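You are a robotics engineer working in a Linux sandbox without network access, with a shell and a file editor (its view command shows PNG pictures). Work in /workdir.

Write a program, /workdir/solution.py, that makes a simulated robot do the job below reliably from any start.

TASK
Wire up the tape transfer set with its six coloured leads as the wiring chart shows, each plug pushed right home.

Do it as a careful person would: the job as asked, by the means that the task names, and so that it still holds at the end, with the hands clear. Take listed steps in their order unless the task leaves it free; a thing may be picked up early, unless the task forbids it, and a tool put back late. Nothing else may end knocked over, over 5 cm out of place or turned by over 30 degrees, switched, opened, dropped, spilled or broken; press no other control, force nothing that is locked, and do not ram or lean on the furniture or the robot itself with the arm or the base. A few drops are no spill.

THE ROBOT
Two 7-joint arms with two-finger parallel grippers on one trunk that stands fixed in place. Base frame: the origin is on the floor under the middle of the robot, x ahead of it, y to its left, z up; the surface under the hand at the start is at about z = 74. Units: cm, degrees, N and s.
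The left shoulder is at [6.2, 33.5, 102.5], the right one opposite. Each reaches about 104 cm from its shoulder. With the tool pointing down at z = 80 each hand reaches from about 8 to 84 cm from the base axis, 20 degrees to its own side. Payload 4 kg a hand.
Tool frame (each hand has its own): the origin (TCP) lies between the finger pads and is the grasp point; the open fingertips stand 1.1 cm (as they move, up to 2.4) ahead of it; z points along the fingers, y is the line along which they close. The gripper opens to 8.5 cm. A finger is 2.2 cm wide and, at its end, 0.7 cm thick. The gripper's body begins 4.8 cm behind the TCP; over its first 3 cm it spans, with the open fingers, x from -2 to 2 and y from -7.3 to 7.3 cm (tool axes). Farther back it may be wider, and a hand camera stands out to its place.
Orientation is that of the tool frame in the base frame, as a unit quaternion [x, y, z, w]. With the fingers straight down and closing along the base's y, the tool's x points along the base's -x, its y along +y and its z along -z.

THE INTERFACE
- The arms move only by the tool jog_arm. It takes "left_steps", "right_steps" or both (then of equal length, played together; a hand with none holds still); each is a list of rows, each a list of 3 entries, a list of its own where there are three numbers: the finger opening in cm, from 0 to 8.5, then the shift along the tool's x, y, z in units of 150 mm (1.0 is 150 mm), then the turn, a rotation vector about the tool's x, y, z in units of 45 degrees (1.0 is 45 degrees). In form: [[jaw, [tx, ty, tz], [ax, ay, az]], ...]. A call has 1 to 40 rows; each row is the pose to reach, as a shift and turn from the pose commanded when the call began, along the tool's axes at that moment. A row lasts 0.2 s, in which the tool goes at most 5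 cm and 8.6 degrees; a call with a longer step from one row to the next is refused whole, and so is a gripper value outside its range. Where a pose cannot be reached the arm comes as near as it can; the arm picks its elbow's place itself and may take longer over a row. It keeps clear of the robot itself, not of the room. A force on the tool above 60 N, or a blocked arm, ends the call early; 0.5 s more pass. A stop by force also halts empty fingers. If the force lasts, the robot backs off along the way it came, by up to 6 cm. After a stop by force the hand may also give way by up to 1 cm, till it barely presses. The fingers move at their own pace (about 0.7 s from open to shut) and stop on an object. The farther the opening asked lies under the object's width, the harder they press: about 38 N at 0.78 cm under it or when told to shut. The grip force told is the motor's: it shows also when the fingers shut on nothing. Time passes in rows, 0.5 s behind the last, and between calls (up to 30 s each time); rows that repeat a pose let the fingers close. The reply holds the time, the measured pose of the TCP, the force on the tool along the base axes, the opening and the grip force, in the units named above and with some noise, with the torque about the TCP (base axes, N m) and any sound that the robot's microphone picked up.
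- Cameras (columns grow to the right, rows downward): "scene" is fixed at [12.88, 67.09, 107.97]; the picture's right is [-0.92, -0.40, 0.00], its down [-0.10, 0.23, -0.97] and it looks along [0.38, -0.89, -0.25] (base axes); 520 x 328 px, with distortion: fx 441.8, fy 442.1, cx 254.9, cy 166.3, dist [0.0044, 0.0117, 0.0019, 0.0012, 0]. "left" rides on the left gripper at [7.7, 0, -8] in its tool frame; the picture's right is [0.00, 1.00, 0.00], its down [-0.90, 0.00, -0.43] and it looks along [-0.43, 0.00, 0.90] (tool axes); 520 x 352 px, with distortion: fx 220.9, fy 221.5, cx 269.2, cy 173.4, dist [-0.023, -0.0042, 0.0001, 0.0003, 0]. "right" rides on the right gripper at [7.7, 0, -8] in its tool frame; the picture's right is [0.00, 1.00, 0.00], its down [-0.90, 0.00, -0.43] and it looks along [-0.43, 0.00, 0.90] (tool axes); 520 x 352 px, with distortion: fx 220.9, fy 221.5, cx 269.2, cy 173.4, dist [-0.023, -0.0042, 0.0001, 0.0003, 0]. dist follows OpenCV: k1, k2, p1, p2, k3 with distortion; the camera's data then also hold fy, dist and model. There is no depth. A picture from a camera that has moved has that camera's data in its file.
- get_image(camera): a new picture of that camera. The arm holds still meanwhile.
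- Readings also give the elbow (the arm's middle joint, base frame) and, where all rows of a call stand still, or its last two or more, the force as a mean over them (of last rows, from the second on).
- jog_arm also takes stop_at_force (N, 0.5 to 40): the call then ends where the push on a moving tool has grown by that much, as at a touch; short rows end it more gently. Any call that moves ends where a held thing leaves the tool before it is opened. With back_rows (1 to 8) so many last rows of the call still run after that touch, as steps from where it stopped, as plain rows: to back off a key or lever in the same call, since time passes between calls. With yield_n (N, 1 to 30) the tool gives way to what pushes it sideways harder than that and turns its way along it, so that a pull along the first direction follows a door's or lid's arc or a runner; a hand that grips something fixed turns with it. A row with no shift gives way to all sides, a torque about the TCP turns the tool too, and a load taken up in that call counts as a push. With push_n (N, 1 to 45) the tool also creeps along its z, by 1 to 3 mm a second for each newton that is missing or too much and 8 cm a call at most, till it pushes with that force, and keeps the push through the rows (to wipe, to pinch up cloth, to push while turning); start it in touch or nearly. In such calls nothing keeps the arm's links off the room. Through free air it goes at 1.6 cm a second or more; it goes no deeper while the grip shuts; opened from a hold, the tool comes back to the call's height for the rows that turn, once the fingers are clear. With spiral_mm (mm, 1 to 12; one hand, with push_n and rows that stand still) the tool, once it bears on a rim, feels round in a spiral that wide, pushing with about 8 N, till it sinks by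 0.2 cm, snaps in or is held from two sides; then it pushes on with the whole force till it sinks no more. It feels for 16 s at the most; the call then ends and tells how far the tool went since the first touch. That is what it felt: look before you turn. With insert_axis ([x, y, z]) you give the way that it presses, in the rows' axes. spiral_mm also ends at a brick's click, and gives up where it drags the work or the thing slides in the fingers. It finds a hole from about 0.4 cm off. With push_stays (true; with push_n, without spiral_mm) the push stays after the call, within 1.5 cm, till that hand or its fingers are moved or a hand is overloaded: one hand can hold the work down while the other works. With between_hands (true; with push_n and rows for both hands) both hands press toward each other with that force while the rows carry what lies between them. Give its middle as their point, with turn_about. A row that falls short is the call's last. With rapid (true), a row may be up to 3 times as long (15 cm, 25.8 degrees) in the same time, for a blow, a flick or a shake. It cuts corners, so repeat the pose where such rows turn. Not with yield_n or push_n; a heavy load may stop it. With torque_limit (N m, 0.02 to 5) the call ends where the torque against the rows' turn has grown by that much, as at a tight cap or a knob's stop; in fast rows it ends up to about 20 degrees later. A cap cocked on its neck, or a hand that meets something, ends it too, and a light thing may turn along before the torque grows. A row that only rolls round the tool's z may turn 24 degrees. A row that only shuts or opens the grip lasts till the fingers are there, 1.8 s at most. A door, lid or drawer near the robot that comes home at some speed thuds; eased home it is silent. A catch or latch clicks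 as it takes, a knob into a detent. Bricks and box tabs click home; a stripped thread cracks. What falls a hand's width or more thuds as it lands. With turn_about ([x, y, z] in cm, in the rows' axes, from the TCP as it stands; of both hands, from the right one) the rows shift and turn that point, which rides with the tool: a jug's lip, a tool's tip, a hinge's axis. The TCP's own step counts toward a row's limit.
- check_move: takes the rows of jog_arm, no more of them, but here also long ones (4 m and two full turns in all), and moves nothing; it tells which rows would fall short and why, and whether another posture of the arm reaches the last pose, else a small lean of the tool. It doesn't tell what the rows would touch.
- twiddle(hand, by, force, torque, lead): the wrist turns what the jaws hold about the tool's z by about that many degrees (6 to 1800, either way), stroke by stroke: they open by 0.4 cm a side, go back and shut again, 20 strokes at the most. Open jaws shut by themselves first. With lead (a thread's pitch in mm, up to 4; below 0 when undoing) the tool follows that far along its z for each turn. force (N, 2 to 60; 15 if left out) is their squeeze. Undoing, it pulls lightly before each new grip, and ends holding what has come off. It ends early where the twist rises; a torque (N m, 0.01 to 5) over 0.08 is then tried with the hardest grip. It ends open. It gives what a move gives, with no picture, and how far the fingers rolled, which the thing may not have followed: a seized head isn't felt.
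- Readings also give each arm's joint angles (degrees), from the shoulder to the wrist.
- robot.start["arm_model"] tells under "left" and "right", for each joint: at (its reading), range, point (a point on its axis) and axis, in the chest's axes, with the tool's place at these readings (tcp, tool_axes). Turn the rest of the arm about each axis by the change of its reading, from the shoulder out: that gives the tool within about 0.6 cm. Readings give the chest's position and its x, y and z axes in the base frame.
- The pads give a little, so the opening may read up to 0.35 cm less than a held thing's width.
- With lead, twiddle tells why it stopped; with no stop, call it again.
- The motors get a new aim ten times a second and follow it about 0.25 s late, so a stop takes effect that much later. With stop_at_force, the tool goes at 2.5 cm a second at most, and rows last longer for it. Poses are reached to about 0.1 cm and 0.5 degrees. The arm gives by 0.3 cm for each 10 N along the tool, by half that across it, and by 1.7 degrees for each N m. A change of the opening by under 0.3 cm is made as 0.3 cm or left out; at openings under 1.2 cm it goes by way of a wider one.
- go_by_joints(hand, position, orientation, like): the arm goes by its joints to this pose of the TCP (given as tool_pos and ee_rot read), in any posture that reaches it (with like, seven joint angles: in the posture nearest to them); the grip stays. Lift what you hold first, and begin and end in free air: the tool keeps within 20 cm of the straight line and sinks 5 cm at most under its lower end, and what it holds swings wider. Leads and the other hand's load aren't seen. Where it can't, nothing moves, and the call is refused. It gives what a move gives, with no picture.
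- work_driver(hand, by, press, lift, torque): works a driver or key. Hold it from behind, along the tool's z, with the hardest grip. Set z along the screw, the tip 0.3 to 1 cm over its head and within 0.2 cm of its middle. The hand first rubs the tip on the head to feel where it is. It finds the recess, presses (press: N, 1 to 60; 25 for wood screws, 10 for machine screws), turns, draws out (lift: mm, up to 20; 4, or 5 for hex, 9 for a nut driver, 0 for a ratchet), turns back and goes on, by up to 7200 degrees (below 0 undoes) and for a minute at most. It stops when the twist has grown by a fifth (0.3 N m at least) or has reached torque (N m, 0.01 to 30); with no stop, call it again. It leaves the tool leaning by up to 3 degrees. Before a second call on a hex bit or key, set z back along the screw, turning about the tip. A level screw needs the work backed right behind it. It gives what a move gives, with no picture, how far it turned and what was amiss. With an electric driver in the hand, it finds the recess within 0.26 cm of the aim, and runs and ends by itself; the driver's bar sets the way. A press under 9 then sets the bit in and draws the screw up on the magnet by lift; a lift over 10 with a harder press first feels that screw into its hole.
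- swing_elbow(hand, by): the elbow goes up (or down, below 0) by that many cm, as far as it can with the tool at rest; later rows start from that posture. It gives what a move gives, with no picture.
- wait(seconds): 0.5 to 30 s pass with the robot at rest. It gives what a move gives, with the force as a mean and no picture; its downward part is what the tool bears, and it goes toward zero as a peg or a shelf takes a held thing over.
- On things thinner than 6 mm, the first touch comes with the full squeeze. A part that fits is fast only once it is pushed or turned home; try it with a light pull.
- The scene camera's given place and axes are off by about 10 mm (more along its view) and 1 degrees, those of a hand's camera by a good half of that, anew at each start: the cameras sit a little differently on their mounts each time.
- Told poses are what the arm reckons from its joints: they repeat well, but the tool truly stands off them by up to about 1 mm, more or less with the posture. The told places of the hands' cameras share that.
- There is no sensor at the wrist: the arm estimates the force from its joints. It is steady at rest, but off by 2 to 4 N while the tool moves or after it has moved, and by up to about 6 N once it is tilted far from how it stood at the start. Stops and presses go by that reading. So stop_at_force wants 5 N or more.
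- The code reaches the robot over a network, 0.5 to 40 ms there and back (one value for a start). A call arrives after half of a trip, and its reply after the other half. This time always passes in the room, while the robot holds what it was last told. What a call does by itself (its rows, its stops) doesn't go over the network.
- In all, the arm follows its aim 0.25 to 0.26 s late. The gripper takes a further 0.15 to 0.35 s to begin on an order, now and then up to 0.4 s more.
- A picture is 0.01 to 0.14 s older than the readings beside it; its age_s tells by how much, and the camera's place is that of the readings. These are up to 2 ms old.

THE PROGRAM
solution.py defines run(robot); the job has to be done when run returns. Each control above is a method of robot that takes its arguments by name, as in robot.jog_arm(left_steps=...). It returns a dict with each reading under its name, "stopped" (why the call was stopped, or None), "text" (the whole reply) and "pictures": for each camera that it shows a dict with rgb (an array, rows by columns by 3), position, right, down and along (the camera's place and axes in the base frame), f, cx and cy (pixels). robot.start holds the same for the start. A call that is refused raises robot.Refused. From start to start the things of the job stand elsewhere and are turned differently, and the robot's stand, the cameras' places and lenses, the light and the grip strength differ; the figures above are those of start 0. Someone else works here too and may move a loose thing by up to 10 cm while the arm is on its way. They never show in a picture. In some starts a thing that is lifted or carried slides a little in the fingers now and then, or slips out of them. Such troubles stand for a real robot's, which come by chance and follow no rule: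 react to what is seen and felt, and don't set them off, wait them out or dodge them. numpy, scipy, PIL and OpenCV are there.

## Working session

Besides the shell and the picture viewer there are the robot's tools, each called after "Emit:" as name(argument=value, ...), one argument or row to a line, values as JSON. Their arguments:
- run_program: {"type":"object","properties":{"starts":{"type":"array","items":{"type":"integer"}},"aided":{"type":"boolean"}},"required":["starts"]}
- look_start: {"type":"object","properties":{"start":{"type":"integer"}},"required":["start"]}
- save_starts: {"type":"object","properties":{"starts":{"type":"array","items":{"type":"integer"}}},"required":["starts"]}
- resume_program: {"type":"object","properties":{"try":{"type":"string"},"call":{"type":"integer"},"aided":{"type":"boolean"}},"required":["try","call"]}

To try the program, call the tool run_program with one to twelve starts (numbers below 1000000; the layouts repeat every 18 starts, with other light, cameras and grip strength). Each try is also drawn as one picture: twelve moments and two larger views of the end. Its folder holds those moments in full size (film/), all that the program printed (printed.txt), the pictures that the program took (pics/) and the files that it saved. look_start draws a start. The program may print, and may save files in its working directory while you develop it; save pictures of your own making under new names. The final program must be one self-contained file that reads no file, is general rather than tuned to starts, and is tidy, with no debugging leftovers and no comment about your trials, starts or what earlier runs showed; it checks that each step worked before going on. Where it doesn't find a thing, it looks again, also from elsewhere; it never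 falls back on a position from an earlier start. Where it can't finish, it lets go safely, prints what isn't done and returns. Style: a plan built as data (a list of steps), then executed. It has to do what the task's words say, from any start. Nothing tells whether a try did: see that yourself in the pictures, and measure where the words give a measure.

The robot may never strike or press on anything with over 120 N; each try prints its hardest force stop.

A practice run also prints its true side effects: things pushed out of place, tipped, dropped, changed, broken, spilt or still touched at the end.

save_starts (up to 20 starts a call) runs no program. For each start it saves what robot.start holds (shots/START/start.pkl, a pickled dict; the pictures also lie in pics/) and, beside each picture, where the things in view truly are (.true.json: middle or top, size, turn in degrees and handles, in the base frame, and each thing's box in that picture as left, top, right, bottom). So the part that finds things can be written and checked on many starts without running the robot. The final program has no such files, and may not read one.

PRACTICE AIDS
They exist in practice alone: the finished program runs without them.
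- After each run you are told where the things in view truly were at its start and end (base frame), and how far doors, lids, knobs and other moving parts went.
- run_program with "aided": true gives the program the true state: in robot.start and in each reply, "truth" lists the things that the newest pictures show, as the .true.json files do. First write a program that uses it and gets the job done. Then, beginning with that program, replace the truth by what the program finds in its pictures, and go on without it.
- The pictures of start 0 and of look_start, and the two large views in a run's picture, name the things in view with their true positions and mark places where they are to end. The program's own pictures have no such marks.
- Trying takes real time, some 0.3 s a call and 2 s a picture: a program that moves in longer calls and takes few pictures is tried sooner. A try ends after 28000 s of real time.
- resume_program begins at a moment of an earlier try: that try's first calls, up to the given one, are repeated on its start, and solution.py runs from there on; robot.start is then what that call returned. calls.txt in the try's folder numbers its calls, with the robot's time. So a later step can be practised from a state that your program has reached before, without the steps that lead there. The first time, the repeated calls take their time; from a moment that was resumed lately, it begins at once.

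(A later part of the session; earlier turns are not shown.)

View /workdir/v/m.png

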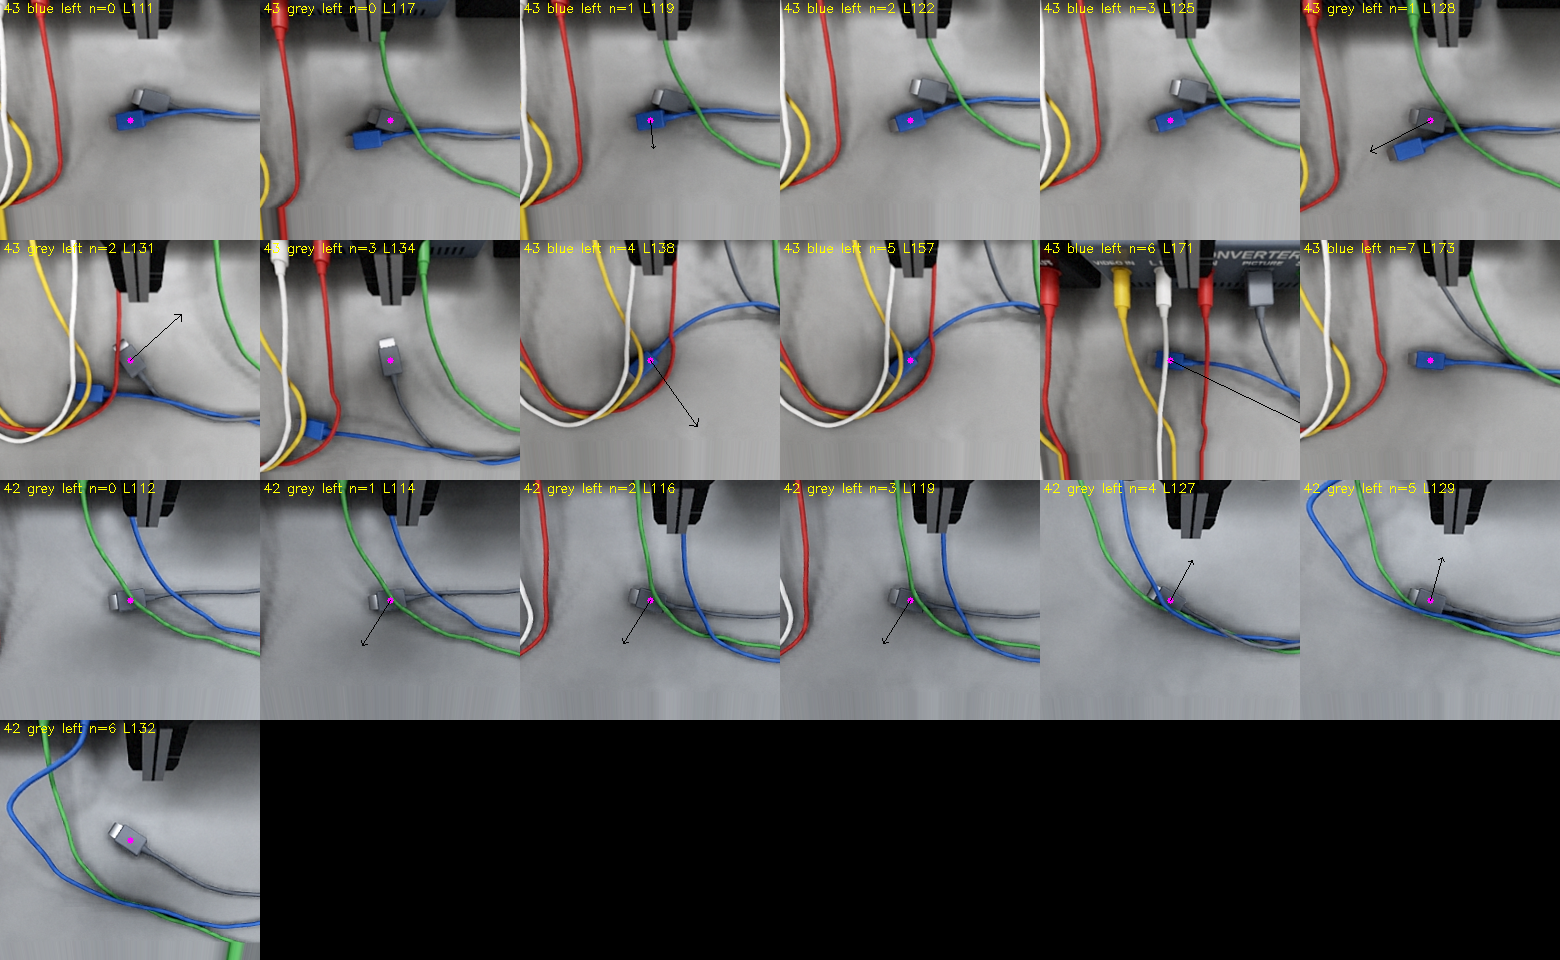

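```bash
cd /workdir && cat build.sh && wc -l src/*.py dev.py && cat src/f_job.py | head -520
```

```text
#!/bin/bash
# build.sh [extra files] : final sources, then the extras
cd /workdir; cat src/*.py "$@" > solution.py && python -c "import ast;ast.parse(open('solution.py').read())" && wc -l solution.py
  158 src/a_data.py
  206 src/b_cal.py
  214 src/c_leads.py
  176 src/d_arm.py
   55 src/e_survey.py
  646 src/f_job.py
   78 dev.py
 1533 total


# ---------------------------------------------------------------- the job

# A grip: the arm, its pose with the fingers down around the thing, how far they open for it,
# and the thing's width and height.
Grip = namedtuple("Grip", "arm pose opening width height")
# A lead's left or right end as found, with a wide and a close map of the table around its plug.
Sight = namedtuple("Sight", "plug end wide close")

GRIP_BACK = 0.3  # the fingertips take a plug this far behind the middle of its body
PITCHES = (8.0, 12.0, 16.0, 20.0, 24.0, 28.0)  # of grips for plugging in
LEANS = (0.0, 8.0, -8.0, 16.0, -16.0, 24.0, -24.0)  # of other grips
UNHEEDING_ATTEMPTS = (8, 12, 15)  # these try to plug in even though something seems to be in the way
CLEAR_OF_PANELS = -9.0
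ASIDE_Y = -76.0
PUSH_LIMIT, RIM_LIMIT, DRAG_LIMIT = 32.0, 14.0, 12.0
# The offsets in y and z at which a plug that meets the rim of its socket is offered again.
FEELING_ROUND = [(0.0, 0.0), *(0.17 * direction(np.array([0, 180, -60, -120, 60, 120])))]
# The pulls by which a lead may be parted from a plug; a long one along the lead would shove its far end.
PARTING_WAYS = np.concatenate([size * direction(np.arange(0, 360, 15)) for size in ((12, 7), (6, 6))])
# The ways to handle a plug; those to move it depend on what hinders the fingers beside it.
# The open way with the lowest number is taken, and each use that doesn't free the plug adds 1.
WAYS_TO_PLUG_IN = {"insert": -0.4, "flatten and insert": -0.2}
WAYS_TO_MOVE = {
    "nothing": {"carry": 0.0, "draw": 0.2, "rake": 0.4, "slide": 0.6, "tug": 0.8},
    "cord": {"carry": 0.0, "part": 0.2, "carry wide": 0.3, "slide": 0.4, "draw": 0.6, "rake": 1.6, "tug": 1.8},
    "more": {"slide": 0.0, "draw": 0.2, "part": 0.3, "carry wide": 0.5, "tug": 0.6, "rake": 0.8},
}
LOOKOUTS = [(-19.0, 33.0, -2.0), (-25.0, 26.0, -10.0), (-11.0, 23.0, -2.0)]  # x, height, pitch
CLOSE_LOOKS = [(0, 20, -12), (3, 20, -5), (6, 20, 0), (9, 20, 5), (12, 20, 10), (-4, 20, -25),
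               (-6, 26, -30), (6, 28, 0)]  # how far back from the thing, height, pitch


def socket_of(colour, end):
    return CHART[colour][end == "right"]


def on_table(place, yaw, pitch=0.0, roll=0.0, above=0.0):
    """The pose whose shut fingertips stand at that place, their lowest edge just on the table."""
    lowest = np.sin(np.radians(np.abs([pitch, roll]))) @ (FINGER_HALF_WIDTH, 0.6)
    return pose_of(np.r_[place, TABLE + lowest + above], yaw, pitch, roll, at=FINGERTIPS)


def grip_on(arm, plug, pitch, above=0.0):
    shape = PLUGS[plug.colour]
    pose = on_table(plug.place - GRIP_BACK * direction(plug.yaw), arm.wrap(plug.yaw), pitch, above=above)
    return Grip(arm, pose, shape.width + 1.0, shape.width, shape.height)


def holds(grip):
    return -0.35 < grip.arm.width() - grip.width < 0.15


def ways_to_move(sight, attempt):
    """The ways to move a plug. A first attempt leaves the awkward ones for later."""
    ways = WAYS_TO_MOVE[sight.close.hindrance(sight.plug)]
    return ways if attempt else {way: rank for way, rank in ways.items() if (way, rank) == ("carry", 0.0)}


class Job:
    def __init__(self, robot):
        self.bench = Bench()
        self.arms = {hand: Arm(robot, self.bench, hand) for hand in SIDE}
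        self.plugged = set()
        self.inspected = set()  # the sockets that have been looked at since a lead was last touched
        self.held = None
        self.expected = {}  # (colour, end): the place at which that plug is to be looked for first
        self.tried = {}  # (colour, end): where that plug lay, and the ways that have been tried on it
        self.unconfirmed = np.inf  # the place of the last plug that didn't show from just above

    # ------------------------------------------------------------ choosing and moving arms

    def by_preference(self, hand):
        return sorted(self.arms.values(), key=lambda arm: arm.hand != hand)

    def allows(self, arm, pose, opening):
        """Whether the arm can stand at the pose, and come down to it from above."""
        return all(arm.reaches(way) and not hits(way, opening, self.plugged)
                   for way in (pose, shifted(pose, z=3), shifted(pose, z=6)))

    def go(self, arm, pose, opening):
        """Brings an empty hand to a pose; if it gets stuck, once more from its parking posture."""
        for other in self.arms.values():
            if other is not arm:
                other.park()
        if arm.travel(pose, opening, self.plugged):
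            return True
        arm.park()
        return arm.travel(pose, opening, self.plugged)

    # ------------------------------------------------------------ looking

    def map_from(self, hand, eyes, height=0.5):
        """The table as seen from the first of the (x, y, height, pitch) that a camera can go to."""
        for arm in self.by_preference(hand):
            for x, y, above, pitch in eyes:
                pose = camera_pose(x, y, TABLE + above, arm.easy_yaw((x + 5, y)), pitch)
                if (arm.reaches(pose) and not hits(pose, 0.0, self.plugged, 1.0)
                        and self.go(arm, pose, 0.0)):
                    return TableMap(arm.look(), self.bench, height)
        return None

    def close_map(self, hand, place):
        return self.map_from(hand, [(place[0] - back, place[1], *rest) for back, *rest in CLOSE_LOOKS])

    def shows_plug(self, colour, end):
        """Whether a look from one side or the other shows the lead's plug in its socket."""
        place = self.bench.socket(socket_of(colour, end))[:2]
        hand = "left" if place[1] > -21 else "right"
        tables = (self.map_from(hand, [(x, place[1] + aside, 26, -5) for x in (-10, -12)], SOCKET_HEIGHT)
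                  for aside in (4.0, -4.0))
        return any(table and table.cover(table.levels[colour], place, 0.0, -3.6, -2.0, 0, 0.1) > 0.6
                   for table in tables)

    def loose_plugs(self, table, colour, end):
        """The plugs in a map that stick in no socket and could be at that end of their lead."""
        if table is None:
            return []
        stuck = [self.bench.socket(name) - (1.4, 0, 0) for name in self.plugged & set(CHART[colour])]
        shadows = [table.eye + (at - table.eye) * (table.eye[2] - table.z) / (table.eye[2] - at[2])
                   for at in stuck]

        def nearest_end(plug):
            return min(SIDE, key=lambda side: np.linalg.norm(plug.place - self.expected[colour, side]))

        return [plug for plug in table.plugs(colour)
                if all(np.linalg.norm(plug.place - shadow[:2]) > 3.0 for shadow in shadows)
                and (stuck or SIDE[end] * direction(plug.yaw)[1] > -0.3 or nearest_end(plug) == end)]

    def sightings(self, colour, end):
        """Looks from one place after the other; yields the close looks that each one leads to."""
        expected = self.expected[colour, end][1]
        spots = [(x, y, height, pitch) for y in expected + np.array([0, -22, 22, -44, 44, -66, 66])
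                 for x, height, pitch in LOOKOUTS if TABLE_RIGHT < y < TABLE_LEFT]
        spots.sort(key=lambda spot: abs(spot[1] - expected) + 1.2 * abs(spot[2] - LOOKOUTS[0][1]))
        checked = []
        for count, spot in enumerate(spots):
            wide = self.map_from(end, [spot])
            for guess in self.loose_plugs(wide, colour, end)[:2]:
                looks = sum(np.linalg.norm(guess.place - place) < 2 for place in checked)
                if guess.score < 0.25 or looks > count // 3:
                    continue
                checked.append(guess.place)
                close = self.close_map(end, guess.place - 2 * direction(guess.yaw))
                for plug in self.loose_plugs(close, colour, end):
                    if np.linalg.norm(plug.place - guess.place) < 12:
                        yield count, Sight(plug, end, wide, close)

    def locate(self, attempt, colour, end):
        """The loose plug at a lead's end: the first that is plain to see, else the likeliest.

        If it doesn't show, its lead is tugged so that the next attempt may find it.
        """
        best = None
        for count, sight in self.sightings(colour, end):
            if best is None or sight.plug.score > best.plug.score:
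                best = sight
            if best.plug.score > 0.55 - 0.03 * count:
                break
        if attempt > 0 and (best is None or best.plug.score < 0.5 and attempt % 3 == 0):
            self.tug(colour, end, attempt)
            return None
        if best:
            self.expected[colour, end] = best.plug.place
        return best

    # ------------------------------------------------------------ planning grips

    def socket_pose(self, colour, end, pitch, gap=0.0):
        """The pose that holds a plug, taken with that pitch, its nose that far off the socket."""
        shape = PLUGS[colour]
        x, y, _ = self.bench.socket(socket_of(colour, end))
        x -= shape.length / 2 + shape.nose + GRIP_BACK + gap
        return on_table((x, y), 0.0, pitch, above=SOCKET_HEIGHT - shape.height / 2)

    def plugging_grip(self, plug, end):
        """A grip on the plug's body from which it can go into its socket, or None."""
        for arm in self.by_preference(end):
            for pitch in PITCHES:
                grip = grip_on(arm, plug, pitch)
                home = self.socket_pose(plug.colour, end, pitch, -PLUGS[plug.colour].nose - 0.3)
                if (abs(grip.pose[3]) < 170 and arm.reaches(shifted(home, x=1, z=3))
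                        and not hits(home, grip.opening, margin=0.0) and self.allows(*grip[:3])):
                    return grip
        return None

    def body_grip(self, sight, above, opening):
        """Any grip on the plug's body with the fingertips that far above the table, or None."""
        grips = (grip_on(arm, sight.plug, pitch, above)._replace(opening=opening)
                 for arm in self.by_preference(sight.end) for pitch in LEANS)
        return next((grip for grip in grips if self.allows(*grip[:3])), None)

    def carrying_grip(self, sight):
        """A grip to carry the plug by, or None. If a cord lies beside it, the fingertips pass over that."""
        width, free = PLUGS[sight.plug.colour].width, sight.close.hindrance(sight.plug) == "nothing"
        return self.body_grip(sight, 0.0 if free else min(CORD_WIDTH, 0.3 * width), width + 1.0)

    def drawing_grip(self, sight, skip):
        """A pinch on the cord a little behind the plug, or so many places farther back, or None."""
        plug, table = sight.plug, sight.close
        places, yaws = table.cord(plug, 24.0 if plug.place[0] < CLEAR_OF_PANELS else 8.0)
        costs = np.abs(np.arange(len(places)) - 2 - skip)
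        return self.cord_grip(table, plug.colour, sight.end, places, yaws, costs)

    def cord_grip(self, table, colour, end, places, yaws, costs):
        """A pinch on a lead's cord at the cheapest of the places where it lies bare, or None."""
        bare = np.flatnonzero(table.bare(colour, places, yaws))
        grips = (Grip(arm, on_table(places[index], yaw, pitch), CORD_WIDTH + 1.05, CORD_WIDTH, CORD_WIDTH)
                 for index in sorted(bare, key=costs.__getitem__)
                 for arm in self.by_preference(end) for pitch in LEANS
                 for yaw in sorted(arm.wrap(yaws[index] + np.array([0, 180])), key=abs))
        return next((grip for grip in grips if self.allows(*grip[:3])), None)

    def laying_pose(self, sight, grip, wanted, swerve=0.0):
        """The pose that lays the gripped plug down near the wanted place, with room to take it.

        swerve: how far to one side the plug should go, to shake off cords that run beside its own.
        """
        plug, table, arm = sight.plug, sight.wide, grip.arm
        leash = grip.pose[:2] - plug.place
        if np.linalg.norm(leash) > 8:  # from so far back, the plug can only be pulled
            wanted = plug.place + 9 * leash / np.linalg.norm(leash)
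        tries = grid(np.arange(-28.0, -5.0), wanted[1] + np.arange(-12.0, 13.0),
                     np.arange(-90, 91, 15.0)).reshape(-1, 3)
        places, turns, yaws = tries[:, :2], tries[:, 2], plug.yaw + tries[:, 2]
        pull = places - table.cord(plug, 16.0)[0][-1]
        bend = np.abs(near_angle(yaws - np.degrees(np.arctan2(pull[:, 1], pull[:, 0])), 0))
        room = table.room(plug)
        lack = (PLUGS[plug.colour].width / 2 + 2.6
                - table.at(room, along(places, yaws, patch(-2.5, 2.0, 0, 0))).min(-1))
        crossing = table.at(room, np.linspace(plug.place, places, 20)).min(0) < 0.25
        costs = (np.linalg.norm(places - wanted, axis=1) + 14 * crossing
                 + 4 * np.maximum(0, lack) ** 2 + 20 * np.maximum(0, lack - 0.9) ** 2
                 + 0.1 * bend + 0.02 * np.linalg.norm(leash) * np.abs(turns)
                 + 2 * np.maximum(0, places[:, 0] - CLEAR_OF_PANELS)
                 + 0.5 * np.maximum(0, (plug.place - places) @ direction(plug.yaw))
                 + 20 * (np.linalg.norm(places - plug.place, axis=1) < 2.5)
                 + 4 * np.maximum(0, swerve - np.abs((places - plug.place) @ direction(plug.yaw + 90)))
                 + 20 * (wanted[1] == ASIDE_Y) * (places[:, 1] > ASIDE_Y + 3)
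                 + 10 * (1 - table.at(table.seen, places)))
        usable = (places[:, 1] > ASIDE_Y - 2.5) & (places[:, 1] < TABLE_LEFT - 5)
        for name in self.plugged & set(CHART[plug.colour]):
            span = places - 2.3 * direction(yaws) - self.bench.socket(name)[:2] + (4.0, 0.0)
            usable &= np.linalg.norm(span, axis=1) < LEAD_LENGTH - 6
        for index in np.flatnonzero(usable)[np.argsort(costs[usable])][:600]:
            pose = grip.pose + np.r_[0, 0, 0, turns[index], 0, 0]
            pose[:2] = places[index] + turned(leash, turns[index])
            nearby = (plug._replace(place=places[index] + (off, 0), yaw=yaws[index] + 8 * off)
                      for off in (-1.0, 1.0))
            if (-60 < arm.side * pose[3] < 280 and self.allows(arm, pose, grip.opening)
                    and all(self.plugging_grip(laid, sight.end) for laid in nearby)):
                return pose
        return None

    # ------------------------------------------------------------ taking and laying down

    def hover(self, grip, plug=None):
        """Goes above a grip, and looks whether its plug is still there to be taken. None if not.

        A nose can pass for part of the body, so of two sightings the one farther back counts.
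        A plug that doesn't show from here is taken once it has been found at the same place again.
        """
        self.inspected.clear()
        if not self.go(grip.arm, shifted(grip.pose, z=6), grip.opening):
            return None
        if plug is None:
            return grip
        table = TableMap(grip.arm.look(), self.bench)
        for seen in table.plugs(plug.colour):
            ahead, aside = turned(seen.place - plug.place, -plug.yaw)
            turn = near_angle(seen.yaw - plug.yaw, 0)
            if seen.score > 0.35 and -1.0 < ahead < 1.5 and abs(aside) < 0.7 and abs(turn) < 12:
                way = turned((min(ahead, 0.0), aside / 2), plug.yaw)
                trimmed = grip._replace(pose=grip.pose + np.r_[way, 0, turn / 2, 0, 0])
                return None if table.crossed(seen) else trimmed
        found_again = np.linalg.norm(plug.place - self.unconfirmed) < 0.5
        self.unconfirmed = plug.place
        return grip if found_again and plug.score > 0.5 and not table.crossed(plug) else None

    def pinch(self, grip):
        """Feels for the table and shuts the fingers by stages, but not on anything too wide."""
        arm, pose = grip.arm, grip.pose
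        arm.move(shifted(pose, z=-0.2), step=0.4, hold=2)
        rise = np.clip(arm.measured()[2] - pose[2], 0.0, 0.4)
        arm.move(shifted(pose, z=0.05 + rise), step=0.4)
        resting = arm.force()
        for opening in (grip.width + 0.55, grip.width + 0.15):
            if (not arm.move(opening=opening) or arm.width() > opening + 0.15
                    or (arm.force() - resting)[2] > 10):
                return False
        return arm.move(opening=0.0, hold=3)

    def pinch_flat(self, grip):
        """Holds a plug lightly and presses it on the table, so that a tilted one slips in straight."""
        arm, pose, resting = grip.arm, grip.pose, grip.arm.force()
        arm.move(shifted(pose, z=0.68 * grip.height))
        arm.move(opening=grip.width - 0.15, hold=3)
        if arm.width() > grip.width + 0.35:
            return False
        for _ in range(10):
            if arm.measured()[2] < pose[2] + 0.08 or (arm.force() - resting)[2] > PUSH_LIMIT:
                break
            arm.move(shifted(arm.commanded(), z=-0.2))
        return arm.move(opening=0.0, hold=3) and arm.move(arm.measured())

    def take(self, grip, pinch):
        """Lowers the hovering fingers and shuts them in the given way. True if they hold."""
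        arm, pose = grip.arm, grip.pose
        arm.move(shifted(pose, z=1.5), step=2.5)
        arm.settle(shifted(pose, z=1.5))
        resting = arm.force()
        if (arm.move(shifted(pose, z=0.55), step=0.5) and (arm.force() - resting)[2] < 7
                and pinch(grip) and holds(grip)):
            self.held = grip
            return True
        self.let_go(arm, grip.opening)
        return False

    def let_go(self, arm, opening):
        """Opens the fingers and lifts them; a cord that comes up between them is shed."""
        self.held = None
        arm.move(opening=opening, hold=2)
        arm.move(shifted(arm.commanded(), z=6), step=2.0, hold=0)
        arm.move(opening=0.0, hold=2)
        if arm.width() > 0.12:
            arm.move(opening=4.0, hold=2)
            arm.move(shifted(arm.commanded(), z=6), step=2.0)

    def lay_down(self):
        """Lowers what the fingers hold where they are, and lets go of it."""
        if self.held:
            arm, pose, opening = self.held[:3]
            if arm.width() > 0.12:
                below = shifted(arm.commanded(), z=pose[2] + 0.15 - arm.commanded()[2])
                arm.move(below, step=1.0, stop_at_force=DRAG_LIMIT)
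            self.let_go(arm, opening)

    # ------------------------------------------------------------ freeing plugs
    # rake, tug, part, slide and shift tell whether they found a way to go about it.

    def drag(self, target, height=2.5):
        """Draws what is held to the target pose, at most that high up, and lays it down there."""
        start = self.held.arm.commanded()
        clear = shifted(start, x=np.clip(target[0] - start[0], -3.0, 0.0))
        self.held.arm.move(shifted(start, z=2.5), shifted(clear, z=2.5), shifted((clear + target) / 2, z=height),
                           shifted(target, z=2.5), step=0.5, turn=4.0, stop_at_force=DRAG_LIMIT)
        self.lay_down()

    def rake(self, sight, skip):
        """Draws the cord behind a plug away from the panels with the shut, leaning fingers."""
        places, _ = sight.close.cord(sight.plug)
        costs = np.abs(np.arange(len(places)) - 3 - skip) + 13 * np.maximum(0, places[:, 0] + 2.0)
        starts = ((arm, on_table((min(x + 1.4, -1.0), y), 90.0 * arm.side, 0.0, -lean * arm.side, 0.08))
                  for x, y in places[np.argsort(costs)]
                  for arm in self.by_preference(sight.end) for lean in (0.0, 12.0, 20.0, 28.0, 36.0))
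        self.inspected.clear()
        arm, pose = next((start for start in starts if self.allows(*start, 0.0)), (None, None))
        if arm is None or not self.go(arm, shifted(pose, x=-1.5, z=6), 0.0):
            return False
        end = on_table((min(CLEAR_OF_PANELS - 3, pose[0] - 3), pose[1]), pose[3], 0.0,
                       np.clip(pose[5], -12, 12), 0.08)
        arm.move(shifted(pose, z=2.0), step=2.0)
        arm.settle(shifted(pose, z=2.0))
        arm.move(pose, step=0.3, stop_at_force=8)
        rise = max(0.0, arm.measured()[2] - pose[2] - 0.2)
        arm.move(shifted(pose, z=rise), shifted(pose, x=-3.0, z=rise), shifted(end, z=rise),
                 step=0.5, stop_at_force=DRAG_LIMIT)
        back = shifted(arm.commanded(), x=0.5)
        arm.move(back, shifted(back, z=6), step=2.0)
        return True

    def tug(self, colour, end, attempt):
        """Pulls a lead toward the open by a bare stretch of its cord near where its plug should be."""
        last = self.expected[colour, end]
        towards = -SIDE[end] * 12.0 * (attempt % 4)
        table = self.map_from(end, [(x, np.clip(last[1] + towards, ASIDE_Y, 0.0), height, pitch)
                                    for x, height, pitch in LOOKOUTS])
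        places, yaws = table.stretches(colour) if table else ([], [])
        if not len(places):
            return False
        costs = np.abs(np.linalg.norm(places - last, axis=1) - 4 - 2 * attempt)
        grip = self.cord_grip(table, colour, end, places, yaws, costs)
        if grip and self.hover(grip) and self.take(grip, self.pinch):
            away = grip.pose[:2] - last
            x, y = grip.pose[:2] + 6 * away / np.linalg.norm(away) + (-6.0, 0.0)
            self.drag(np.r_[np.clip(x, -24, CLEAR_OF_PANELS), np.clip(y, ASIDE_Y, 5), grip.pose[2:]])
        return bool(grip)

    def part(self, sight):
        """Pulls a lead that hinders a plug away from it, by a bare stretch of its cord."""
        plug, table = sight.plug, sight.close
        for colour, side in table.neighbours(plug):
            anchors = [self.bench.socket(name)[:2] for name in self.plugged & set(CHART[colour])]
            places, yaws = table.stretches(colour)
            if len(anchors) == 2 or not len(places):
                continue
            costs = np.abs(np.linalg.norm(places - plug.place, axis=1) - 5)
            grip = self.cord_grip(table, colour, sight.end, places, yaws, costs)
            if grip is None:
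                continue
            away = grip.pose[:2] - plug.place
            ways = PARTING_WAYS[np.argsort(-PARTING_WAYS @ (1.5 * away / np.linalg.norm(away) + side))]
            for target in (shifted(grip.pose, *way) for way in ways[:len(ways) // 3]):
                if (TABLE_FRONT + 5 < target[0] < -5 and ASIDE_Y < target[1] < 5
                        and all(np.linalg.norm(target[:2] - at) < max(np.linalg.norm(grip.pose[:2] - at), 12)
                                for at in anchors)
                        and self.allows(grip.arm, target, grip.opening)):
                    if self.hover(grip) and self.take(grip, self.pinch):
                        self.drag(target)
                    return True
        return False

    def slide(self, sight):
        """Presses the fingertips on a plug, which needs no room beside it, and slides it to a free spot."""
        shape = PLUGS[sight.plug.colour]
        grip = self.body_grip(sight, shape.height - 0.1 * shape.round, 0.6 * shape.round)
        target = grip and self.laying_pose(sight, grip, sight.plug.place)
        if target is None or sight.close.crossed(sight.plug, -2.2, 1.4):
            return False
        grip = self.hover(grip, sight.plug)
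        if grip:
            arm, pose = grip.arm, grip.pose
            arm.move(shifted(pose, z=1.5), step=2.5)
            arm.settle(shifted(pose, z=1.5))
            arm.move(shifted(pose, z=-0.25), step=0.4, hold=2)
            rise = arm.measured()[2] - pose[2] - 0.25
            arm.move(shifted(pose, z=rise), shifted(target, z=rise),
                     step=0.4, turn=3.0, stop_at_force=DRAG_LIMIT)
            arm.move(shifted(arm.commanded(), z=6), step=2.0)
            self.expected[sight.plug.colour, sight.end] = arm.commanded()[:2]
        return True

    def shift(self, sight, grip, wanted, swerve=0.0):
        """Moves a plug, by a grip on its body or its cord, to a free spot near the wanted one."""
        target = grip and self.laying_pose(sight, grip, wanted, swerve)
        if target is None:
            return False
        grip = self.hover(grip, sight.plug if grip.width > CORD_WIDTH else None)
        if grip and self.take(grip, self.pinch):
            self.drag(target, 2.5 + swerve / 2)
            way = grip.arm.commanded()[:2] - grip.pose[:2]
            self.expected[sight.plug.colour, sight.end] = sight.plug.place + way
        return True

    # ------------------------------------------------------------ plugging in

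    def push_home(self, arm, front, nose):
        """Pushes the held plug straight in from the pose where its nose meets the socket.

        Tells how that ended: "home", on the "rim" of the socket, or "amiss".
        """
        resting = arm.force()
        moved = arm.move(shifted(front, x=0.1), step=0.3, hold=2)
        while not arm.heard("snap"):
            force, miss = arm.force() - resting, arm.measured() - front
            short = nose - miss[0]
            if not moved or short < -0.55:
                return "amiss"
            if -force[0] > (RIM_LIMIT if short > 0.7 else PUSH_LIMIT):
                return "rim" if short > 0.55 else "amiss"
            aside = 0.03 * force[1:] if force[0] < -4 else -0.5 * miss[1:3]
            moved = arm.move(arm.commanded() + np.r_[0.25, aside, -0.7 * miss[3:]], hold=2)
        return "home"

    def feel_in(self, grip, front, nose):
        """Offers the held plug to its socket, all round the aim if need be. True once it has snapped in."""
        for y, z in FEELING_ROUND:
            before = shifted(front, -0.5, y, z)
            if not (grip.arm.move(before, step=1.0) and holds(grip)):
                break
            grip.arm.settle(before)
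            ending = self.push_home(grip.arm, shifted(before, x=0.5), nose)
            if ending != "rim":
                return ending == "home"
        return False

    def plug_with(self, grip, colour, end):
        """Carries the held plug to its socket and pushes it home, or else back to where it lay."""
        arm, start = grip.arm, grip.arm.commanded()
        front = shifted(self.socket_pose(colour, end, grip.pose[4]), z=arm.measured()[2] - grip.pose[2])
        before = shifted(front, x=-9.0, z=2.4)
        lifted = shifted(start, *(-direction(start[3])), z=4.0)
        facing = np.r_[min(0.7 * start[0] + 0.3 * before[0], before[0]),
                       0.7 * start[1] + 0.3 * before[1], before[2:]]
        ways = [lifted, np.r_[min(lifted[0], CLEAR_OF_PANELS), lifted[1], before[2], lifted[3:]],
                facing, before, shifted(front, x=-1.0, z=2.2)]
        if arm.move(*ways, step=2.0, turn=6.0):
            if self.feel_in(grip, front, PLUGS[colour].nose):
                self.plugged.add(socket_of(colour, end))
                arm.move(arm.measured(), step=0.5)
                self.let_go(arm, grip.opening - 0.2)
                return
            arm.move(shifted(front, x=-1.0), step=0.4)
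            if holds(grip):
                arm.move(*ways[::-1], shifted(start, z=2.0), step=2.0, turn=6.0)
        self.expected[colour, end] = arm.commanded()[:2]
        self.lay_down()

    def insert(self, sight, pinch):
        """Takes a plug and plugs it in. Tells whether it found a way to go about it."""
        planned = self.plugging_grip(sight.plug, sight.end)
        grip = planned and self.hover(planned, sight.plug)
        if grip and self.take(grip, pinch):
            self.plug_with(grip, sight.plug.colour, sight.end)
        return bool(planned)

    # ------------------------------------------------------------ choosing what to do with a plug

    def handle(self, sight, ways, wanted, attempt):
        """Takes the lowest-ranking of the ways that is open."""
        plug, end, skip = sight.plug, sight.end, 4 * (attempt // 4 % 3)
        actions = {"insert": lambda: self.insert(sight, self.pinch),
                   "flatten and insert": lambda: self.insert(sight, self.pinch_flat),
                   "carry": lambda: self.shift(sight, self.carrying_grip(sight), wanted),
                   "carry wide": lambda: self.shift(sight, self.carrying_grip(sight), wanted, 8.0),
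                   "part": lambda: self.part(sight),
                   "draw": lambda: self.shift(sight, self.drawing_grip(sight, skip), wanted),
                   "slide": lambda: self.slide(sight),
                   "rake": lambda: self.rake(sight, skip + 4 * (attempt % 2 == 0)),
```

```bash
cd /workdir && sed -n 520,650p src/f_job.py && cat dev.py
```

```text
                   "rake": lambda: self.rake(sight, skip + 4 * (attempt % 2 == 0)),
                   "tug": lambda: self.tug(plug.colour, end, attempt)}
        place, tried = self.tried.setdefault((plug.colour, end), (plug.place, []))
        freed = np.linalg.norm(plug.place - place) > 2.4 and sight.close.hindrance(plug) == "nothing"
        if freed or attempt == 0:
            tried = []
            self.tried[plug.colour, end] = plug.place, tried
        for way in sorted(ways, key=lambda way: ways[way] + tried.count(way)):
            if actions[way]():
                tried.append(way)
                return

    # ------------------------------------------------------------ the steps of the plan
    # Each makes one attempt and tells whether its aim is reached.

    def find_sockets(self, attempt):
        for colour, sockets in CHART.items():
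            middle = np.mean([SOCKETS[name].y for name in sockets]) / 2 - 14
            for end, side in SIDE.items():
                self.expected[colour, end] = np.array([TABLE_FRONT / 2, middle + 20 * side])
        self.clear_hands(attempt)
        return survey(self.bench, self.arms, ROW_LOOKS[attempt % len(ROW_LOOKS)])

    def pull_aside(self, attempt, colour):
        """Pulls a lead to the right, out of the ground that the phono leads' loops will cover."""
        sight = self.locate(attempt, colour, "right")
        if sight is None:
            return False
        x, y = sight.plug.place
        if y < ASIDE_Y + 5:
            self.expected[colour, "left"] = np.array([x, y + LEAD_LENGTH + 3])
            return True
        self.handle(sight, ways_to_move(sight, attempt), (min(x, CLEAR_OF_PANELS - 3), ASIDE_Y), attempt)
        return False

    def draw_out(self, attempt, colour):
        """Gets a lead's left plug away from the panels before other plugs stick out above it."""
        sight = self.locate(attempt, colour, "left")
        if sight is None:
            return False
        if sight.plug.place[0] < CLEAR_OF_PANELS + 1.5:
            return True
        self.handle(sight, ways_to_move(sight, attempt), (CLEAR_OF_PANELS - 3, sight.plug.place[1]), attempt)
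        return False

    def plug_in(self, attempt, colour, end):
        """Takes a plug that lies free and pushes it home; one that doesn't is moved first."""
        if socket_of(colour, end) in self.plugged:
            return True
        sight = self.locate(attempt, colour, end)
        if sight is None:
            return False
        ways = ways_to_move(sight, attempt) if attempt else {}
        if sight.close.hindrance(sight.plug) == "nothing" or attempt in UNHEEDING_ATTEMPTS:
            ways = {**WAYS_TO_PLUG_IN, **ways}
        self.handle(sight, ways, sight.plug.place, attempt)
        return socket_of(colour, end) in self.plugged

    def confirm(self, attempt, colour, end):
        """Looks whether a plug still sits in its socket; one that doesn't is plugged in anew."""
        socket = socket_of(colour, end)
        if socket in self.plugged - self.inspected and not self.shows_plug(colour, end):
            self.plugged.remove(socket)
        self.inspected.add(socket)
        return self.plug_in(attempt, colour, end)

    def clear_hands(self, attempt):
        self.lay_down()
        for arm in sorted(self.arms.values(), key=lambda arm: arm.side * arm.commanded()[1]):
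            arm.park()
        return True


# ---------------------------------------------------------------- the plan

# The steps of one stage may be done in any order; those that need no untangling go first.
Step = namedtuple("Step", "stage action arguments afterwards", defaults=[()])
PHONO_LEADS, OTHER_LEADS = ("red", "white", "yellow"), ("grey", "blue", "green")
MAKE_ROOM = [Step("make room", Job.pull_aside, (colour,)) for colour in OTHER_LEADS]
PLAN = [
    Step("survey", Job.find_sockets, ()),
    *MAKE_ROOM,
    *[Step("free the phono plugs", Job.draw_out, (colour,)) for colour in PHONO_LEADS],
    *[Step("player", Job.plug_in, (colour, "left")) for colour in PHONO_LEADS],
    # A phono plug may take a lead along that lies on its cord, so room is made again after each.
    *[Step("converter inputs", Job.plug_in, (colour, "right"), MAKE_ROOM) for colour in PHONO_LEADS[::-1]],
    *[Step("free the other plugs", Job.draw_out, (colour,)) for colour in OTHER_LEADS],
    *[Step("converter outputs", Job.plug_in, (colour, "left")) for colour in ("blue", "green", "grey")],
    *[Step("monitor and drive", Job.plug_in, (colour, "right")) for colour in ("grey", "green", "blue")],
    *[Step(stage, Job.confirm, (colour, end))
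      for stage in ("inspect", "inspect after any mending") for colour in CHART for end in SIDE],
    Step("finish", Job.clear_hands, ()),
]
# The attempts that a step gets in a row, before the other open steps of its stage have their turn.
ROUNDS = [(0,), (1, 2, 3), (4, 5, 6), (7, 8, 9), (10, 11, 12), (13, 14, 15)]


def succeeds(robot, job, step, attempt):
    try:
        return step.action(job, attempt, *step.arguments)
    except robot.Refused as refusal:
        print("a move was refused:", refusal)
        job.clear_hands(attempt)
        return False


def work_through(robot, job, steps):
    """Does the steps of one stage. Tells whether all of them succeeded."""
    pending = list(steps)
    for attempts in ROUNDS:
        for step in list(pending):
            if any(succeeds(robot, job, step, attempt) for attempt in attempts):
                pending.remove(step)
                work_through(robot, job, step.afterwards)
    return not pending


def run(robot):
    job = Job(robot)
    for stage, steps in groupby(PLAN, key=lambda step: step.stage):
        if not work_through(robot, job, steps) and stage == "survey":
            print("not done: the sockets were not found")
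            break
    for colour, sockets in CHART.items():
        for socket in sockets:
            if socket not in job.plugged:
                print(f"not done: the {colour} lead is not plugged into {socket}")


# ================= development harness
import sys, os, pickle, time, traceback
np.set_printoptions(precision=2, suppress=True, linewidth=220)
CAP = 2800
DEV = dict(n=0, truth={}, t0=time.time())
LOG = open('out.txt', 'w', buffering=1)
def log(*a): print(*a, file=LOG)
def _truth(r):
    T = r.get('truth')
    if T: DEV['last_truth'] = T
_move = Arm.move
def move(self, *poses, **kw):
    ok = _move(self, *poses, **kw); r = self.reply
    w = self.eased(poses[-1]) if poses else self.commanded()
    ex = [l for l in r['text'].split('\n') if not l.startswith(('left', 'right', 'chest', 'time_s'))]
    log('   ', self.hand[0], sys._getframe(1).f_code.co_name, '' if ok else 'FAIL', w, 'e', (self.measured()-w), 'F', self.force().round(1), 'w', self.width(),
        'q', np.round(r[self.hand+'_joint angles']).astype(int) if not ok else '', ' '.join(ex), 't', r['time_s'])
    return ok
Arm.move = move
_park = Arm.park
def park(self):
    was = self.parked; _park(self); r = self.reply
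    if not was: log('   ', self.hand[0], 'parked', self.measured(), np.round(r[self.hand+'_joint angles']).astype(int), r['stopped'] or '', 't', r['time_s'])
Arm.park = park
def look(self):
    r = self.robot.get_image(camera=self.hand); _truth(r)
    v = View(r['pictures'][self.hand], self.hand, self.tool(), self.width(), self.mount)
    f = sys._getframe(1); name = DEV.get('tag') or f.f_code.co_name
    pickle.dump(dict(picture=v.picture, hand=self.hand, tool=self.tool(), opening=self.width(), mount=self.mount.copy(),
                     bench=(*self.bench.origin[:2], self.bench.yaw), socket_y=dict(self.bench.socket_y), truth=r.get('truth'), t=self.reply['time_s']), open('snap_%03d_%s.pkl' % (DEV['n'], name), 'wb'))
    log('  LOOK', DEV['n'], name); DEV['n'] += 1
    return v
Arm.look = look
def short(x):
    if isinstance(x, (list, tuple)) and not hasattr(x, '_fields'): return '[' + ', '.join(short(y) for y in x[:5]) + ']'
    if isinstance(x, Sight): return short(x.plug)
    if hasattr(x, '_fields'): return type(x).__name__ + '(' + ', '.join(short(y) for y in x) + ')'
    if isinstance(x, (float, np.floating)): return '%.2f' % x
    if isinstance(x, np.ndarray): return str(x) if x.size < 9 else 'arr%s' % (x.shape,)
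    if isinstance(x, Arm): return x.hand
    if isinstance(x, (str, int, bool, np.bool_, type(None))): return str(x)
    if isinstance(x, View): return 'view'
    return '.'
def traced(f):
    def g(*a, **k):
        r = f(*a, **k); log(' ', f.__name__, short(a), '->', short(r)); return r
    return g
for _n in ('find_row', 'adjust', 'find_fingertip', 'calibrate', 'find_plugs', 'fit_plug', 'socket_offset'):
    if _n in globals(): globals()[_n] = traced(globals()[_n])
def method(cls, name, pre=False):
    f = getattr(cls, name)
    def g(self, *a, **k):
        if pre: log('>>', name, short(a))
        r = f(self, *a, **k); log(' <' if pre else '  ', name, short(a), '->', short(r)); return r
    g.__name__ = name; setattr(cls, name, g)
for _n in ('locate', 'shift', 'slide', 'rake', 'plug_with', 'tug', 'insert', 'part'): method(Job, _n, True)
for _n in ('loose_plugs', 'carrying_grip', 'cord_grip', 'laying_pose', 'hover', 'take', 'push_home', 'shows_plug'): method(Job, _n)
method(TableMap, 'hindrance'); method(TableMap, 'neighbours')
_push = Job.push_home
def push_home(self, arm, *a):
    DEV['tag'] = 'held'; arm.look(); DEV['tag'] = None
    return _push(self, arm, *a)
Job.push_home = push_home
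def _step(s):
    def g(job, n, *a):
        DEV['job'] = job
        t = max(x.reply['time_s'] for x in job.arms.values()); assert t < CAP, 'cap'; log('\nSTEP', s.action.__name__, *a, 'n=%d' % n, 't', t)
        r = s.action(job, n, *a); log('DONE' if r else 'AGAIN', s.action.__name__, *a, n, 'took %.0f' % (max(x.reply['time_s'] for x in job.arms.values()) - t)); return r
    g.__name__ = s.action.__name__
    return s._replace(action=g, afterwards=[_step(a) for a in s.afterwards])
PLAN[:] = [_step(s) for s in PLAN]
_run = run
def run(robot):
    try: _run(robot)
    except Exception: log(traceback.format_exc()); print('CRASH', traceback.format_exc()[-300:])
    log('real', time.time() - DEV['t0'])
```

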